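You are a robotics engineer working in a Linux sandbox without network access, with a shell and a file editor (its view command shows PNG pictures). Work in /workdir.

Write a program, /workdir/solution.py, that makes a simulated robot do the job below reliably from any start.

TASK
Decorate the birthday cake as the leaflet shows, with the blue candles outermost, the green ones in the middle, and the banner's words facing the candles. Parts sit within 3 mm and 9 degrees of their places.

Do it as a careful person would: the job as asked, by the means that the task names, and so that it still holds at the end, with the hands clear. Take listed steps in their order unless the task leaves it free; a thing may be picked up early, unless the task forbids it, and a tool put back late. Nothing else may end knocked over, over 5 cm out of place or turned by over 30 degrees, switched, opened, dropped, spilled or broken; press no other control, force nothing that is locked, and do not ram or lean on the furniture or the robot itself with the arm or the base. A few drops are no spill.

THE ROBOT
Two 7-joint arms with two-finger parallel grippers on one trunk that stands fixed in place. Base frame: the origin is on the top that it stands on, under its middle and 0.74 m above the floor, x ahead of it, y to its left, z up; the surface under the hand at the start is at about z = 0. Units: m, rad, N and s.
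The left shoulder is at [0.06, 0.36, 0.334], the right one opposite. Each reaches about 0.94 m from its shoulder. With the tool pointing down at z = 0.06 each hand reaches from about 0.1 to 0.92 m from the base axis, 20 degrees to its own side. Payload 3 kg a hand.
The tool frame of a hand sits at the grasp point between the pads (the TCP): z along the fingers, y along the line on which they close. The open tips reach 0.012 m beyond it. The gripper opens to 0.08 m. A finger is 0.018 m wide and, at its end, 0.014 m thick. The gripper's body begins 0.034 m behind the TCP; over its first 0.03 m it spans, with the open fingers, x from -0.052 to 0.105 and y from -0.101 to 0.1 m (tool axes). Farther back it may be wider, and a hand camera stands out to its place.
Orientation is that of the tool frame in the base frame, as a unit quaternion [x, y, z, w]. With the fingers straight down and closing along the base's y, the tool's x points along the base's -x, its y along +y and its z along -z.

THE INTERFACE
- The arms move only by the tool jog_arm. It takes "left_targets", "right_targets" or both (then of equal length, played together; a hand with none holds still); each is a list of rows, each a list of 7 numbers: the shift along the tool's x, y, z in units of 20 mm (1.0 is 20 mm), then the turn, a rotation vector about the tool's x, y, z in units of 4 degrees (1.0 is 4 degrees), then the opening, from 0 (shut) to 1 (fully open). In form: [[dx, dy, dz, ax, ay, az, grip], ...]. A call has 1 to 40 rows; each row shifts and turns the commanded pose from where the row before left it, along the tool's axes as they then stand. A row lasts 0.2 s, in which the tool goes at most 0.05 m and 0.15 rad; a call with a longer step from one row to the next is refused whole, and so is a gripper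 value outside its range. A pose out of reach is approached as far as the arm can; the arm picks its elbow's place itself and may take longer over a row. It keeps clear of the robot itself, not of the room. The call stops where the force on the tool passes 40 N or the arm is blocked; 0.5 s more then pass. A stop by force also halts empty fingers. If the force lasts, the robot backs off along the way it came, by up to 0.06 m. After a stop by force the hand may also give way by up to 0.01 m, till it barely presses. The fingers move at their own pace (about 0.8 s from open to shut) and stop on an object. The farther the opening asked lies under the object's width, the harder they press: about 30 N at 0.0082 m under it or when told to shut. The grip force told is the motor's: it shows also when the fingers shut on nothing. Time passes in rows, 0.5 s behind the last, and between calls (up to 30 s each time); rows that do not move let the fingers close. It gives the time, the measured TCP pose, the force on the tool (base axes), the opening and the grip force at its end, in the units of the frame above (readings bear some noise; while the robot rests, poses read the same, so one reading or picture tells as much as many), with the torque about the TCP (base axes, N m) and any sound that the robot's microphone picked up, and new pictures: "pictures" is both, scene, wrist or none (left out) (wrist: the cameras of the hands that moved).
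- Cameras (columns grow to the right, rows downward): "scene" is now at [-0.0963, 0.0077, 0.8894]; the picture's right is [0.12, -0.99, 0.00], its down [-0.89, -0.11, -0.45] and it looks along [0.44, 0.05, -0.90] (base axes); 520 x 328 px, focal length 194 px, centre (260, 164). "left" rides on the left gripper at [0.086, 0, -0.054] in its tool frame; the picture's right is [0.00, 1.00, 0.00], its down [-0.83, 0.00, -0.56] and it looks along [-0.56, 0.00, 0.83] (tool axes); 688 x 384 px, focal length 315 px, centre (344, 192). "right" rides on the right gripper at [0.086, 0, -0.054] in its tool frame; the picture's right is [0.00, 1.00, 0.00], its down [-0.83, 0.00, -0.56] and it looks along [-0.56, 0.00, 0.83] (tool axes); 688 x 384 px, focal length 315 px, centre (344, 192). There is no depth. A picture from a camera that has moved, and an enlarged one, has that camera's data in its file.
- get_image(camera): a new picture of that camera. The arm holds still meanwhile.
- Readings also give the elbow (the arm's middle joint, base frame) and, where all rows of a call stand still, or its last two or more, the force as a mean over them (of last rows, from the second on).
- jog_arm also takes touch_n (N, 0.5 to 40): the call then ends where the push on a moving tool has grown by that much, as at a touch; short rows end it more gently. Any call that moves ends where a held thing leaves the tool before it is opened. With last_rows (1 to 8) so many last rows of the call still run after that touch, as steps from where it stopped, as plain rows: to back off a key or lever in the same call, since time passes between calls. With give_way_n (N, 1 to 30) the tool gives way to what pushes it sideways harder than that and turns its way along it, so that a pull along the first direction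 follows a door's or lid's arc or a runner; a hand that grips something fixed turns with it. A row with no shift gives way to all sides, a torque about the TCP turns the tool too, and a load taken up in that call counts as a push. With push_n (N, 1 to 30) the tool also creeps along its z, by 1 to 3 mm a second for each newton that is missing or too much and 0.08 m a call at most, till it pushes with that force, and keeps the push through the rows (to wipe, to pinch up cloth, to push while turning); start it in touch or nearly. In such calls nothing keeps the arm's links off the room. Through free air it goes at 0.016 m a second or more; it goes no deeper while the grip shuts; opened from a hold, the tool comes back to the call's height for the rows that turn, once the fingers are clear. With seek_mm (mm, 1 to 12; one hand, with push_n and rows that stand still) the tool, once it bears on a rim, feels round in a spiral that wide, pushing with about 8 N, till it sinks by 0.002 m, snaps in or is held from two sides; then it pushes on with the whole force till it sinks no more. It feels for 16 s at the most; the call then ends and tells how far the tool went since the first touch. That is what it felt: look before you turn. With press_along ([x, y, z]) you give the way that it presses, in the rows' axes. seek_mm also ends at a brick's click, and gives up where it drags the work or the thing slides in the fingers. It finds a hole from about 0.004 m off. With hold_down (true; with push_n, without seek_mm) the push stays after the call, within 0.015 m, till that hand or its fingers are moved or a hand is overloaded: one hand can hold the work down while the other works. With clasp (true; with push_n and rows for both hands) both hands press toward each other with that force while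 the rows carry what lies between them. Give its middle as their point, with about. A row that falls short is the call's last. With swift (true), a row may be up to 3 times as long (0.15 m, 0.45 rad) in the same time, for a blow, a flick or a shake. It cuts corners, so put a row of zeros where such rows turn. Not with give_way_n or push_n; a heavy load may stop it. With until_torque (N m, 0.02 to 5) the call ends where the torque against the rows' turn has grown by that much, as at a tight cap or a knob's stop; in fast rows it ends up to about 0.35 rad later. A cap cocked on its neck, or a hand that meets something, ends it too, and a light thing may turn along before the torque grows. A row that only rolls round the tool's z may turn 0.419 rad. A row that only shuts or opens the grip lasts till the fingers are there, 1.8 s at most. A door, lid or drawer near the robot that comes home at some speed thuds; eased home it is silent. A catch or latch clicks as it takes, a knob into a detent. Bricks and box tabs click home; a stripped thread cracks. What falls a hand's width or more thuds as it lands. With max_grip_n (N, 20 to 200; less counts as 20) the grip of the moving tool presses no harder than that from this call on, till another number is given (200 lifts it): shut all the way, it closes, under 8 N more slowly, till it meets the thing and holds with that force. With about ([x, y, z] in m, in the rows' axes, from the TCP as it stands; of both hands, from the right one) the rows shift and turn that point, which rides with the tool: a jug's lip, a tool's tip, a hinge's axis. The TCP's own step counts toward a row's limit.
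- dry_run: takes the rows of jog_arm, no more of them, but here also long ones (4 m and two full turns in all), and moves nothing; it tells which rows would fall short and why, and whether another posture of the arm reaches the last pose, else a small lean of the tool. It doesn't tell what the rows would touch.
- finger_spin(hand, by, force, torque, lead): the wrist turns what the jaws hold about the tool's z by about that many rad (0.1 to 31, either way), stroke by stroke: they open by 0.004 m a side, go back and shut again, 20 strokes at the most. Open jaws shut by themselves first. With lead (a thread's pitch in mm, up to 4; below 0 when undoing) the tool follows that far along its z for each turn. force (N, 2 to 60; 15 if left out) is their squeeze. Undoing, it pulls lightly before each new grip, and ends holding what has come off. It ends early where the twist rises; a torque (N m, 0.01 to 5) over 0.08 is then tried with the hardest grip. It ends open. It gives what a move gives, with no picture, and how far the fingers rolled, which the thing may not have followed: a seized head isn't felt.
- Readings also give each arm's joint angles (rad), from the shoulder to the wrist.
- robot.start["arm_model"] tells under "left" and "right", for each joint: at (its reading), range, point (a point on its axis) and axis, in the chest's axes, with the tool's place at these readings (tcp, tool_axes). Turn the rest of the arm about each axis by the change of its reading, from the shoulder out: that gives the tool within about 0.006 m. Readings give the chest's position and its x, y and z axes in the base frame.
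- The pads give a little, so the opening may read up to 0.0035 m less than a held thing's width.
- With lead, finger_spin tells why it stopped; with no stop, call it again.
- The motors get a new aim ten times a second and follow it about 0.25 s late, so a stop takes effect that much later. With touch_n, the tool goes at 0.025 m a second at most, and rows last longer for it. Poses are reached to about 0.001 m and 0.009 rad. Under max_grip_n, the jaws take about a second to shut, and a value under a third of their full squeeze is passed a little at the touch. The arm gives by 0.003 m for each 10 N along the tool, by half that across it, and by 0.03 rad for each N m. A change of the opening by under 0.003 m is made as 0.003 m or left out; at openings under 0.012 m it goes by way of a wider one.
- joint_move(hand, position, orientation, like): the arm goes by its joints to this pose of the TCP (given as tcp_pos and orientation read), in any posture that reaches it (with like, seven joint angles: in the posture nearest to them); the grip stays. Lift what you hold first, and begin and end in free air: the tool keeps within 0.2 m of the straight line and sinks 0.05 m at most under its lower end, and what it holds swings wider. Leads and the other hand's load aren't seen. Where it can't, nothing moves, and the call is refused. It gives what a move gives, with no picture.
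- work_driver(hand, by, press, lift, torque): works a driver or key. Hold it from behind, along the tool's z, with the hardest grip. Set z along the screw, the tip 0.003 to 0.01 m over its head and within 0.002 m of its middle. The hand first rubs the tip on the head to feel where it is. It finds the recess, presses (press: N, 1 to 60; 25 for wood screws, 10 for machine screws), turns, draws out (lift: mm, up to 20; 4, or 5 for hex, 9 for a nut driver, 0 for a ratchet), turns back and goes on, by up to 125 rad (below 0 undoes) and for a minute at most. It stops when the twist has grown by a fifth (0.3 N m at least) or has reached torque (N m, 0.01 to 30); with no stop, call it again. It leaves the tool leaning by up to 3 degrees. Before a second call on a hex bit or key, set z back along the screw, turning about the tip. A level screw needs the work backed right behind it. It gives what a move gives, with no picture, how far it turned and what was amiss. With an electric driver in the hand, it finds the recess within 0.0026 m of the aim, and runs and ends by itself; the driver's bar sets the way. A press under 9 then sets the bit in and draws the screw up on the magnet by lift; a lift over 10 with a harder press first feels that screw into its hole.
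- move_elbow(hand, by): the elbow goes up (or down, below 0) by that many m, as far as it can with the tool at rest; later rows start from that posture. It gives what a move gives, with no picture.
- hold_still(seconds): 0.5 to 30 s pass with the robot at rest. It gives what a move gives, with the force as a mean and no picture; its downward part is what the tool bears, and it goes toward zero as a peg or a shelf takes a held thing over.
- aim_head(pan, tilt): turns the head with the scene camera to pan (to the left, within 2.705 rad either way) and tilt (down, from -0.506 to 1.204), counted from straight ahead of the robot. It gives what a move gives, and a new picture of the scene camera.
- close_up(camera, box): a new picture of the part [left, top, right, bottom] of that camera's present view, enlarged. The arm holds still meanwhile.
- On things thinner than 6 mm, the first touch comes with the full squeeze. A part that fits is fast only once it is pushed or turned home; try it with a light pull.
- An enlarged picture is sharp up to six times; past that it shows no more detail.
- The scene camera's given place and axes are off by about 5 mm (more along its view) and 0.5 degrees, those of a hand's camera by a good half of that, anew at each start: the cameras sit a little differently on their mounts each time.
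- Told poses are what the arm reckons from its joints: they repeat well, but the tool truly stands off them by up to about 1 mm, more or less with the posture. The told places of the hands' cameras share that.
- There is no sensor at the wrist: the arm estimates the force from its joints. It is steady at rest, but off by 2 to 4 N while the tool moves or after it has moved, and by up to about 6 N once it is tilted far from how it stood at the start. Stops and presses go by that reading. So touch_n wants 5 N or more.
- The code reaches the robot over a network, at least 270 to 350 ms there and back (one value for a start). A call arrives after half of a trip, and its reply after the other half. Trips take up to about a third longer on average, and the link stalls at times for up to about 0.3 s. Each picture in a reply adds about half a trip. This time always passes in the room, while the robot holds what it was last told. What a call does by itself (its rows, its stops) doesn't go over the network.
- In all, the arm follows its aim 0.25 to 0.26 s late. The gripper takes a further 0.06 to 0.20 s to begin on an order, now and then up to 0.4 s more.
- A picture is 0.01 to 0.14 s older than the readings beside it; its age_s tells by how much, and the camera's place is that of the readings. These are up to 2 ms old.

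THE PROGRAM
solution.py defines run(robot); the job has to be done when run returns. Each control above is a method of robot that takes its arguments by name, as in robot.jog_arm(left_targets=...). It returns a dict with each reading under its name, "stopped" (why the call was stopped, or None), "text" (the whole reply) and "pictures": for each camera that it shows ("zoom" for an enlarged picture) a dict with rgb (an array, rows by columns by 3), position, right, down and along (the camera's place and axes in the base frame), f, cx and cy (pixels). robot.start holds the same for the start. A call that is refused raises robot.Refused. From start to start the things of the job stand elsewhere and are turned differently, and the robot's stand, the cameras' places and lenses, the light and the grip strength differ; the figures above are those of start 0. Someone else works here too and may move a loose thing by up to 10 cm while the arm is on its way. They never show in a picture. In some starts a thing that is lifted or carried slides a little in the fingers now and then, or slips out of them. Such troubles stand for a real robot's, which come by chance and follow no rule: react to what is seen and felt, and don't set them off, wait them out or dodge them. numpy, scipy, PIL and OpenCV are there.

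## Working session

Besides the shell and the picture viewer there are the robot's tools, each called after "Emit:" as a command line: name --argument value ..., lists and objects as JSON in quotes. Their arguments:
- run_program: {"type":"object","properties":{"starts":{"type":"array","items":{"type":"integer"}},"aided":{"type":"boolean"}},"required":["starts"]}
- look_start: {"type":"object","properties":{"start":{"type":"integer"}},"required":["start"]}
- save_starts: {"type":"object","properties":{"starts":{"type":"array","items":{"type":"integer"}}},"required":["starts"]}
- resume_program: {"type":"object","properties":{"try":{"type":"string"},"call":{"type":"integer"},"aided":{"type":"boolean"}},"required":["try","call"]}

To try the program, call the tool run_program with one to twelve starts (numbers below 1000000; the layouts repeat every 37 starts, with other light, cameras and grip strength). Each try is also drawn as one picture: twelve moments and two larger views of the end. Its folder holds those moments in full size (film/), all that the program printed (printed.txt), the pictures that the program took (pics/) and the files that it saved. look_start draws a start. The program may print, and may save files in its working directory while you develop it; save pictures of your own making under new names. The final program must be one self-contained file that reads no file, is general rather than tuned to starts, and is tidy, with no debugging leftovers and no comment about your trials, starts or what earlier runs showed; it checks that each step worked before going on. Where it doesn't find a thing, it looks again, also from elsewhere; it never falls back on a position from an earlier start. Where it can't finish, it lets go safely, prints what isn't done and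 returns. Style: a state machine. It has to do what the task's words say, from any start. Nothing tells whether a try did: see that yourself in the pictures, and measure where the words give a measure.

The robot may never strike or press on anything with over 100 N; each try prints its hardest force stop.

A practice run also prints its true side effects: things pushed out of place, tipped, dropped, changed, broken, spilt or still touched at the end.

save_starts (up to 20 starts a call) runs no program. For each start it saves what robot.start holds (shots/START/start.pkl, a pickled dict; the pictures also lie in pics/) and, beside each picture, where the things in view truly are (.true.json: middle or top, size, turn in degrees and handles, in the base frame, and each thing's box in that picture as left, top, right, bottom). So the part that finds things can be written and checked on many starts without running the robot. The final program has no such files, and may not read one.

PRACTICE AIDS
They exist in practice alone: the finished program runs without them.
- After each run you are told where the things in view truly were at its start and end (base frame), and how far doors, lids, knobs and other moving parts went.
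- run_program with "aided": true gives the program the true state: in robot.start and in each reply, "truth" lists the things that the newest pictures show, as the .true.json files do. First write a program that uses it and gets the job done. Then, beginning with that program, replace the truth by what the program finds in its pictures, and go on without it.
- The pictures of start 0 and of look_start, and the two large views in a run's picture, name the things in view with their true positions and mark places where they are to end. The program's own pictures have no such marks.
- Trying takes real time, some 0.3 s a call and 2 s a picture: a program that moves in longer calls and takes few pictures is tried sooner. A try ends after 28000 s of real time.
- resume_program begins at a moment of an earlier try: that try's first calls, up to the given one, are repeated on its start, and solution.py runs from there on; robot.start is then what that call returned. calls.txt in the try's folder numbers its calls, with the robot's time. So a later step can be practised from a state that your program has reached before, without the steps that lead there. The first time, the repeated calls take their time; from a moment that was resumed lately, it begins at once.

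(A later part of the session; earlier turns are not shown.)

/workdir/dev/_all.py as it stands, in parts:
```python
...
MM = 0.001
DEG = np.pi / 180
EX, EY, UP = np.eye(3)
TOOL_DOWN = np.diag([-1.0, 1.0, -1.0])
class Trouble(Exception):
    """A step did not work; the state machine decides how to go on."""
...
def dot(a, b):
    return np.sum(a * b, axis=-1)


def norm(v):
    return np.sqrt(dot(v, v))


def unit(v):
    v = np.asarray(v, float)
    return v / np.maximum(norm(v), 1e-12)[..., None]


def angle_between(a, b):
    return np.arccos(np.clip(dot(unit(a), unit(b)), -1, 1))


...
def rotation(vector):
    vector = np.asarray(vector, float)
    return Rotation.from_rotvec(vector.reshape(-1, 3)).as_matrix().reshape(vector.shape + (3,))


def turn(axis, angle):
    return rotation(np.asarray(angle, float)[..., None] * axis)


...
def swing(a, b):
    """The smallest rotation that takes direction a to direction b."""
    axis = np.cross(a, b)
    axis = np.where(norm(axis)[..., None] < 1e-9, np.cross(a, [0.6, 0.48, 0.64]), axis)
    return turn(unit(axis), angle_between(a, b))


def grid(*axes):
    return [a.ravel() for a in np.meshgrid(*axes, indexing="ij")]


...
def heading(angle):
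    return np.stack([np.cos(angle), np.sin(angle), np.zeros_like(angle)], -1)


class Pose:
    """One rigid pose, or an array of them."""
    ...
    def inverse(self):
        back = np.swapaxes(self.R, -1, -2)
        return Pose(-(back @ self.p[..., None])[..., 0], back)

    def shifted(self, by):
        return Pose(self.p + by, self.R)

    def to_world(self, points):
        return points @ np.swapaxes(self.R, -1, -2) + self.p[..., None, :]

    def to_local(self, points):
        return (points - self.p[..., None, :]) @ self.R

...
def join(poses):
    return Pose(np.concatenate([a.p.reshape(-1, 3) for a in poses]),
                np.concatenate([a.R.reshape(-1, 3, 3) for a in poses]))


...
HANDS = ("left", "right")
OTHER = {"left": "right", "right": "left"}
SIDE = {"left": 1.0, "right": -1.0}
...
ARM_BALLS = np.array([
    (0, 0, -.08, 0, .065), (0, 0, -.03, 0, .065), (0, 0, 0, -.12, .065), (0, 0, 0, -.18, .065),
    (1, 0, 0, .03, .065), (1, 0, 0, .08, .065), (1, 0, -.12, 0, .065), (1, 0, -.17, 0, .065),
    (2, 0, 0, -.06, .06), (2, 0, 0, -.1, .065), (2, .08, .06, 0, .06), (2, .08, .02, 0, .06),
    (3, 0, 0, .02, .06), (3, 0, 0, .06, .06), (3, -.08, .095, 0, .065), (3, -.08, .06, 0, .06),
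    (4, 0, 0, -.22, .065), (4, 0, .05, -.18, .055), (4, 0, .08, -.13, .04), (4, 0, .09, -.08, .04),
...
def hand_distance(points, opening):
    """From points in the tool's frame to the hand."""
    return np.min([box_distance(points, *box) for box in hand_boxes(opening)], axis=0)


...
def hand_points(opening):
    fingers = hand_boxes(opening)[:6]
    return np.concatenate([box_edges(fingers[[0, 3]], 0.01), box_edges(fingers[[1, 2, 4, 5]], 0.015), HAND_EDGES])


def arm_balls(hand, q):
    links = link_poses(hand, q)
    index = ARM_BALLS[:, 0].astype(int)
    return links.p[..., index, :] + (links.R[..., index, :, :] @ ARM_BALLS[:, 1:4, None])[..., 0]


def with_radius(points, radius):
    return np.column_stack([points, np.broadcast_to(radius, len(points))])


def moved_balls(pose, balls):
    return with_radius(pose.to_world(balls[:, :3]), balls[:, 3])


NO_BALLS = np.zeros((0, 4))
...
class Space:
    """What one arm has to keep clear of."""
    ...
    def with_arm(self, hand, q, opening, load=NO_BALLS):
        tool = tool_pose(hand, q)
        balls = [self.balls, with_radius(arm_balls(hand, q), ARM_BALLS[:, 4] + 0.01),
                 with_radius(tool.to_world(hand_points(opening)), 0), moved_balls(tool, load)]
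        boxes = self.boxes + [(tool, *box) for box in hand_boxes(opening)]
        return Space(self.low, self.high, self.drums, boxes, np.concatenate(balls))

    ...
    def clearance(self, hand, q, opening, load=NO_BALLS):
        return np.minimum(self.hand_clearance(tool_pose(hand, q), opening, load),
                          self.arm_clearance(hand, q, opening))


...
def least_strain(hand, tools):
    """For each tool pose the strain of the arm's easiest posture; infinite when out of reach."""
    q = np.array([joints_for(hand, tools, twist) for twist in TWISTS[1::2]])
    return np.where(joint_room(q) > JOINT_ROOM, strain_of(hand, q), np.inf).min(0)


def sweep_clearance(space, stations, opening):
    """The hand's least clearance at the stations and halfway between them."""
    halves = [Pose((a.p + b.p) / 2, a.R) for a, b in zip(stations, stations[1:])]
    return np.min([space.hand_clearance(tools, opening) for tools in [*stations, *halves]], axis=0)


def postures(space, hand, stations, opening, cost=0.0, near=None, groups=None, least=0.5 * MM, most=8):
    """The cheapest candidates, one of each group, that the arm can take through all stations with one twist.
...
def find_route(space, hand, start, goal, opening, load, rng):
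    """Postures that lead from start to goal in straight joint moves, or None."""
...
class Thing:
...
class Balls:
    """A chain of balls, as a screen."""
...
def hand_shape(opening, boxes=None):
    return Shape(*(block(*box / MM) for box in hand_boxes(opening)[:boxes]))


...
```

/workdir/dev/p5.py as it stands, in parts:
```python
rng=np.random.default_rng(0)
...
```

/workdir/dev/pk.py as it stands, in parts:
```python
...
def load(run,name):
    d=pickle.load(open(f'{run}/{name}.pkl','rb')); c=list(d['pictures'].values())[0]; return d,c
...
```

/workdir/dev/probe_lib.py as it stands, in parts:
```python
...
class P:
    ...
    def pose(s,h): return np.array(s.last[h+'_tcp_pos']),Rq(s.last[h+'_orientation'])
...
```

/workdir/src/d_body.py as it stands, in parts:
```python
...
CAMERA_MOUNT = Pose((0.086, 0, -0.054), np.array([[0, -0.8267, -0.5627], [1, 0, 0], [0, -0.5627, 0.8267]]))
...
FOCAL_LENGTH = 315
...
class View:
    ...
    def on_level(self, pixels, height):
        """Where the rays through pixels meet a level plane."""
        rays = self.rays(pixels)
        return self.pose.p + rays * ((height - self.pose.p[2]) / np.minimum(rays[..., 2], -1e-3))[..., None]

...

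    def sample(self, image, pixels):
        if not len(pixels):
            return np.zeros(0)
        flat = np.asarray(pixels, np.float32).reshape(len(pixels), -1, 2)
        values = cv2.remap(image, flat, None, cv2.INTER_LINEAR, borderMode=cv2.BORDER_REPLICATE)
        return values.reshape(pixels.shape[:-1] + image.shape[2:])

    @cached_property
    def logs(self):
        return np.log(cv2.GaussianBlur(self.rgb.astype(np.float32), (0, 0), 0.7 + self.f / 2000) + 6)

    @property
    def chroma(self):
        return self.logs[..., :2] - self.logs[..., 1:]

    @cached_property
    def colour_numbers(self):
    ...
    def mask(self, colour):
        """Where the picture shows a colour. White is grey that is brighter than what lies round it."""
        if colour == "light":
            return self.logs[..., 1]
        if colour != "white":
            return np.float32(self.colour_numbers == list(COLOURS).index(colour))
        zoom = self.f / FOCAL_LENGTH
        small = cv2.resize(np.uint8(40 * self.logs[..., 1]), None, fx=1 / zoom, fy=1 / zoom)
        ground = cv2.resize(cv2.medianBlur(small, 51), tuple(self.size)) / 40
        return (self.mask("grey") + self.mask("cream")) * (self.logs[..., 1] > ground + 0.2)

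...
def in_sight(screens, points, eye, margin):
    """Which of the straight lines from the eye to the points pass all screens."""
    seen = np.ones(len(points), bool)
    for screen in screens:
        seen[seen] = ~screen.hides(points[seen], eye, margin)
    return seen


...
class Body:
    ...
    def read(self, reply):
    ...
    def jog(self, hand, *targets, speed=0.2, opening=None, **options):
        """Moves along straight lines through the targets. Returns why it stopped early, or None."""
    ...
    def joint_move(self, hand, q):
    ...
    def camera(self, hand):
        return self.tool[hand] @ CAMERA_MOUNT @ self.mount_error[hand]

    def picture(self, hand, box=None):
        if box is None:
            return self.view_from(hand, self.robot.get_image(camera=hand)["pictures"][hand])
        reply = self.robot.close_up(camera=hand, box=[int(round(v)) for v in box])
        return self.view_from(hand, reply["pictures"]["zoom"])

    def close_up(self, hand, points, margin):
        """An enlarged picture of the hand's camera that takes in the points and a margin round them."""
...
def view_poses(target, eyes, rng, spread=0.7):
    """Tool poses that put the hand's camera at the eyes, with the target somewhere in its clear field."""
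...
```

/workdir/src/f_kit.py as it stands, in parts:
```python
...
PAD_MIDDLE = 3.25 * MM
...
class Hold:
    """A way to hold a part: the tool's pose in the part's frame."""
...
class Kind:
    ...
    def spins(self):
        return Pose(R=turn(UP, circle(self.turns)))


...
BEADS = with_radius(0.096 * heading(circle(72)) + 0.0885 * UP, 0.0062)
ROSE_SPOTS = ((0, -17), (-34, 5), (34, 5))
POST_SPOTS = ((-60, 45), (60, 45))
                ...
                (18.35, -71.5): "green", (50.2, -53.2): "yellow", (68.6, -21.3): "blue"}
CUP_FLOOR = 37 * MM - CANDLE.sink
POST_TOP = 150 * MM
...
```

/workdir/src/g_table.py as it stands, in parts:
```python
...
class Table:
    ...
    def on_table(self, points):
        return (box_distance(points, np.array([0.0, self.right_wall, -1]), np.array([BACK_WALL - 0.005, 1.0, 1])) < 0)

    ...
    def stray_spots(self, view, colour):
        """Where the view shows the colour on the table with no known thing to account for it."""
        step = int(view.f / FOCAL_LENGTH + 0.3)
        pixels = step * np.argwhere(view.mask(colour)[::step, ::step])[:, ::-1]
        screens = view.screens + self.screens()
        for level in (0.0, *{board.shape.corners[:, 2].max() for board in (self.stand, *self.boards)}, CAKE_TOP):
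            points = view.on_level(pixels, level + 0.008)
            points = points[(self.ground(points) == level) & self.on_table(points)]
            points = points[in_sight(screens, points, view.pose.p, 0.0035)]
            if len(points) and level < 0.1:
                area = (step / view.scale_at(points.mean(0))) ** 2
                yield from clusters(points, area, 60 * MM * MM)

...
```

View /workdir/v/a.png

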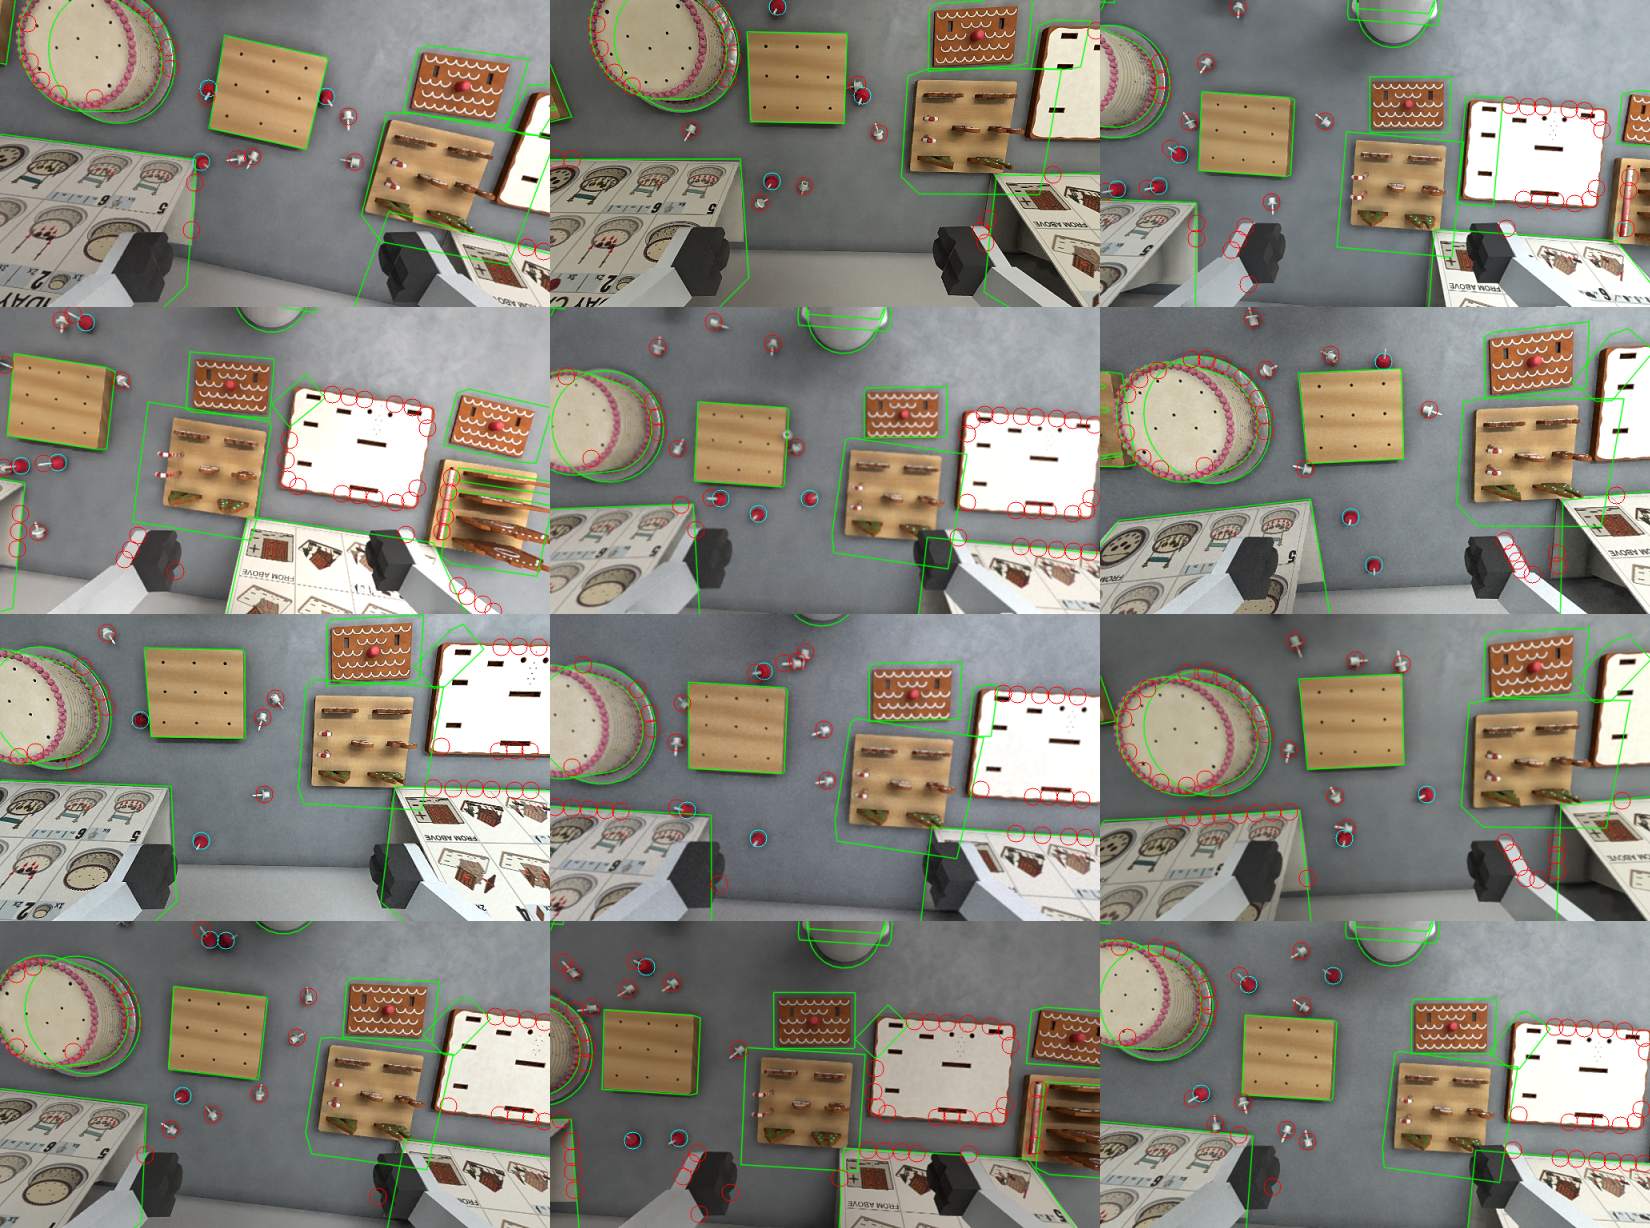

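```bash
cd /workdir; python - <<'E'
p='/workdir/src/f_kit.py'; s=open(p).read()
a=s.index("ROSE_SPOTS ="); b=s.index("CUP_FLOOR =")
s=s[:a]+'''ROSE_SPOTS = ((0, -14), (-34, 8), (34, 8))
POST_SPOTS = ((-60, 48), (60, 48))
CANDLE_SPOTS = {(-68.6, -18.4): "blue", (-50.2, -50.2): "yellow", (-18.4, -68.6): "green",
                (18.4, -68.6): "green", (50.2, -50.2): "yellow", (68.6, -18.4): "blue"}
'''+s[b:]
open(p,'w').write(s)
p='/workdir/src/d_body.py'; s=open(p).read()
a=s.index("        zoom = self.f / FOCAL_LENGTH"); b=s.index("    @cached_property\n    def tensor")
s=s[:a]+'''        reach = 2 * int(9 * self.f / FOCAL_LENGTH) + 1
        above = cv2.morphologyEx(self.logs[..., 2], cv2.MORPH_TOPHAT, np.ones((reach, reach)))
        ground = cv2.blur(cv2.morphologyEx(self.logs[..., 2], cv2.MORPH_CLOSE, np.ones((5, 5))), (3 * reach, 3 * reach))
        return (self.mask("grey") + self.mask("cream")) * (above > 0.3) * (self.logs[..., 2] > ground + 0.1)

'''+s[b:]
open(p,'w').write(s)
p='/workdir/src/g_table.py'; s=open(p).read()
s=s.replace('''            points = view.on_level(pixels, level + 0.008)
            points = points[(self.ground(points) == level) & self.on_table(points)]
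            points = points[in_sight(screens, points, view.pose.p, 0.0035)]
''','''            points = view.on_level(pixels, level + 0.005)
            points = points[(self.ground(points) == level) & self.on_table(points)]
            points = points[in_sight(screens, points, view.pose.p, 0.004)]
''')
open(p,'w').write(s)
E
cat > src/h_plan.py <<'E'


# ---------------------------------------------------------------- choosing holds

STANDOFF = 0.05  # behind a hold, along the tool
RISE = 0.05  # of the entry over the standoff
LIFT = 0.08
PASS_COST = 3.0


@dataclass
class Reach:
    """A way for a hand to come to a part or its seat, with the postures at entry, standoff, hold and lift."""
    hand: str
    hold: Hold
    tool: Pose
    q: np.ndarray
    cost: float


def stations_of(tool):
    standoff = tool.shifted(-STANDOFF * tool.z)
    return [standoff.shifted(RISE * UP), standoff, tool, tool.shifted(LIFT * UP)]


def reaches(space, hand, kind, pose, holds, costs, near, most):
    """The best reach for each of the holds on a part at the pose, the cheapest first."""
    found = []
    for opening in {hold.opening for hold in holds}:
        which, spin = grid([i for i, hold in enumerate(holds) if hold.opening == opening], np.arange(kind.turns))
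        tools = pose @ kind.spins[spin] @ join([hold.tool for hold in holds])[which]
        found += [Reach(hand, holds[which[p.index]], tools[p.index], p.q, p.cost) for p in postures(
            space, hand, stations_of(tools), opening, np.asarray(costs)[which], near, which, most=most)]
    return sorted(found, key=lambda reach: reach.cost)


def seating_cost(hold):
    """Upright holds are better, and so are those from which the hand's camera sees past the part to its tip."""
    lean, sight = angle_between(hold.tool.z, -UP), angle_between(hold.tool.at(*CAMERA_MOUNT.p), UP)
    return hold.cost + 0.3 * lean ** 2 + np.clip((32 * DEG - sight) / (10 * DEG), 0, 1)


def can_pass(kind, first, second):
    """A rough test whether two hands find room on the part with these holds."""
    others = kind.spins @ second.tool
    apart = norm(others.at(0, 0, PAD_MIDDLE) - first.tool.at(0, 0, PAD_MIDDLE)) > 0.02
    return (apart & (angle_between(others.z, first.tool.z) > 85 * DEG)).any()


def onward_costs(space, kind, seat_pose):
    """For each hand and hold, what it costs to seat the part from there, with up to two passes."""
    holds = kind.holds
    costs = {hand: np.full(len(holds), np.inf) for hand in HANDS}
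    for hand in HANDS:
        for reach in reaches(space, hand, kind, seat_pose, holds, list(map(seating_cost, holds)), None, len(holds)):
            costs[hand][holds.index(reach.hold)] = reach.cost
    passes = np.array([[PASS_COST + a.cost if can_pass(kind, a, b) else np.inf for b in holds] for a in holds])
    for _ in range(2):
        costs = {hand: np.minimum(costs[hand], (passes + costs[OTHER[hand]]).min(1)) for hand in HANDS}
    return costs


def pass_stations(tool):
    return [tool.shifted(-back * tool.z) for back in (0.075, 0.03, 0)]


def pass_plans(space, giver, held, part, onward, rng, count=5000):
    """Yields ways to pass the part on: the giver's reach and the taker's, the best first."""
    taker, kind = OTHER[giver], part.kind
    which, spin = grid(np.nonzero(np.isfinite(onward))[0], np.arange(kind.turns))
    if not len(which):
        return
    takes = held.tool.inverse() @ kind.spins[spin] @ join([hold.tool for hold in kind.holds])[which]
    gaps = np.zeros(len(which))
    for opening in {hold.opening for hold in kind.holds}:
        alike = np.array([kind.holds[i].opening == opening for i in which])
        if alike.any():
            gaps[alike] = hand_gaps(takes[alike], opening, held.opening)
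    pair_costs = np.where(gaps > 1.5 * MM, onward[which] + 1.5 * np.maximum(1 - gaps / 0.005, 0), np.inf)
    pair_costs += np.maximum(angle_between(takes.z, -UP) - 60 * DEG, 0)
    if np.isinf(pair_costs.min()):
        return
    chances = np.exp(pair_costs.min() - pair_costs)
    pair = rng.choice(len(which), count, p=chances / chances.sum())
    across = unit(-SIDE[giver] * EY + 0.35 * rng.normal(size=(count, 3)))
    axes = turn(across, rng.uniform(-np.pi, np.pi, count)) @ swing(unit(UP - takes.z[pair]), across)
    gives = Pose(rng.uniform((0.25, -0.2, 0.18), (0.55, 0.2, 0.4), (count, 3)), axes)
    tools = gives @ takes[pair]
    sights = [unit(gives.p - pose.at(*CAMERA_MOUNT.p)) for pose in (gives, tools)]
    costs = pair_costs[pair] + least_strain(taker, tools) + 3 * gives.p[:, 2] + dot(*sights) ** 2
    costs[space.distance(gives.p) < 0.06] = np.inf
    backs = gives.shifted(-STANDOFF * gives.z)
    for give in postures(space, giver, [gives, backs], held.opening, costs, least=0.02, most=25):
        hold, tool = kind.holds[which[pair[give.index]]], tools[[give.index]]
        stations = pass_stations(tool)
        if sweep_clearance(space, stations, hold.opening)[0] < 0.02:
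            continue
        shared = space.with_arm(giver, give.q[0], held.opening)
        for take in postures(shared, taker, stations, hold.opening):
            yield (Reach(giver, held, gives[give.index], give.q, give.cost),
                   Reach(taker, hold, tool[0], take.q, onward[which[pair[give.index]]]))


def hand_gaps(tools, opening, other_opening):
    """Between a hand that comes to the tool poses and another hand at the origin."""
    gaps = np.zeros(len(tools.p))
    facing = tools.z[:, 2] < 0.1
    tools = tools[facing]
    gaps[facing] = np.min([np.minimum(hand_distance(at.to_world(hand_points(opening)), other_opening).min(-1),
                                      hand_distance(at.to_local(hand_points(other_opening)), opening).min(-1))
                           for at in (tools, tools.shifted(-0.015 * tools.z))], axis=0)
    return gaps
E
cat > src/i_crew.py <<'E'


# ---------------------------------------------------------------- the two arms at the table

GRIP_FORCE = 20
TOUCH_FORCE = 5


@dataclass
class Load:
    """A part in a hand."""
    hand: str
    part: Part
    hold: Hold


class Crew(Body):
    """Moves the arms among the things on the table, and takes pictures with what is known to stand in the way."""

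    def __init__(self, robot, table, rng):
        super().__init__(robot)
        self.table, self.rng = table, rng
        self.load = None

    def holds_part(self, hand):
        return self.load is not None and self.load.hand == hand

    def carried(self):
        """The held part, at its present pose."""
        self.load.part.pose = self.tool[self.load.hand] @ self.load.hold.tool.inverse()
        return self.load.part

    def note_grasp(self, pose):
        """Takes a measured pose of the held part as its place in the fingers."""
        self.load.hold = Hold(pose.inverse() @ self.tool[self.load.hand], self.load.hold.width, 0.0)
        self.carried()

    def load_balls(self, hand):
        if not self.holds_part(hand):
            return NO_BALLS
        return moved_balls(self.load.hold.tool.inverse(), self.load.part.shape.balls)

    def fixed_space(self, without=()):
        return self.table.space([*without, self.load.part] if self.load else without)

    def space_beside(self, hand, stations=None, space=None):
        """The free space with this hand's arm in it, where it is or at the stations."""
        space = space or self.fixed_space()
        for q in [self.q[hand]] if stations is None else stations:
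            space = space.with_arm(hand, q, self.opening[hand], self.load_balls(hand))
        return space

    def try_travel(self, hand, goal):
        space = self.space_beside(OTHER[hand])
        route = find_route(space, hand, self.q[hand], goal, self.opening[hand], self.load_balls(hand), self.rng)
        for q in route or ():
            self.joint_move(hand, q)
        return route is not None

    def travel(self, hand, stations):
        """Goes to the first of the postures; the other arm first makes way for all of them."""
        other = OTHER[hand]
        bare = Space(-9 * np.ones(3), 9 * np.ones(3))
        gap = self.space_beside(other, space=bare).clearance(hand, stations, self.opening[hand], self.load_balls(hand))
        if gap.min() > 0.03 and self.try_travel(hand, stations[0]):
            return
        for _ in range(2):
            self.make_way(other, [self.q[hand], *stations])
            if self.try_travel(hand, stations[0]):
                return
        raise Trouble(f"the {hand} arm finds no way")

    def make_way(self, hand, stations=None):
        """Takes the arm up and out to its own side, clear of the other arm at the stations."""
        count, side = 300, SIDE[hand]
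        spots = self.rng.uniform((0.15, 0.2, 0.4), (0.55, 0.7, 0.65), (count, 3))
        tools = Pose(spots * (1, side, 1), rotation(self.rng.normal(size=(count, 3)) * (0.3, 0.3, 0.8)) @ TOOL_DOWN)
        space = self.space_beside(OTHER[hand], stations)
        cost = 4 * norm(spots - (0.4, 0.55, 0.5))
        for posture in postures(space, hand, [tools], self.opening[hand], cost, self.q[hand], least=0.035, most=4):
            if self.try_travel(hand, posture.q[0]):
                return True
        return False

    def steer(self, hand, *targets, **options):
        """Like jog, but allows for how far the tool stands off its commanded pose."""
        offset = self.tool[hand].inverse() @ self.aim[hand]
        return self.jog(hand, *(target @ offset for target in targets), **options)

    def screens(self, hand, without=()):
        """What may stand in the way of this hand's camera."""
        other = OTHER[hand]
        if self.load:
            self.carried()
        return [Thing(hand_shape(round(self.opening[hand], 3), 6), self.tool[hand]),
                Thing(hand_shape(round(self.opening[other], 3)), self.tool[other]),
                Balls(with_radius(arm_balls(other, self.q[other]), ARM_BALLS[:, 4])), *self.table.screens(without)]

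    def shoot(self, hand, points=None, margin=0.008, without=()):
        """A picture, or a close-up of the points."""
        view = self.picture(hand) if points is None else self.close_up(hand, points, margin)
        view.screens = self.screens(hand, without)
        return view

    def eyes_round(self, target, distances, elevations, count=900):
        """Random places for a camera round the target."""
        rise, distance = self.rng.uniform(*elevations, count)[:, None] * DEG, self.rng.uniform(*distances, count)
        directions = np.cos(rise) * heading(self.rng.uniform(-np.pi, np.pi, count)) + np.sin(rise) * UP
        return target + distance[:, None] * directions

    def lookouts(self, hand, space, points, eyes, screens, cost=0.0, most=4):
        """Postures from which the hand's camera has the points in sight."""
        hidden = np.mean([~in_sight(screens, eyes, point, 1.5 * MM) for point in points], axis=0)
        cost = np.where(hidden < 0.5, cost + 6 * hidden, np.inf)
        tools = view_poses(points.mean(0), eyes, self.rng)
        return postures(space, hand, [tools], self.opening[hand], cost, self.q[hand], least=0.025, most=most)

    def look_at(self, points, eyes, cost=0.0, without=()):
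        """Brings whichever free hand does it best to one of the eyes, and returns that hand."""
        space, screens = self.fixed_space(), self.table.screens(without)
        found = [(posture, hand) for hand in HANDS if not self.holds_part(hand)
                 for posture in self.lookouts(hand, space, points, eyes, screens, cost, 2)]
        for posture, hand in sorted(found, key=lambda pair: pair[0].cost):
            try:
                self.travel(hand, posture.q)
            except Trouble as trouble:
                print(trouble)
                continue
            if not in_sight(self.screens(hand)[1:3], points, self.camera(hand).p, 0.02).all():
                self.make_way(OTHER[hand])
            return hand
        raise Trouble("no camera gets a view")
E
```

```text
(no output)
```

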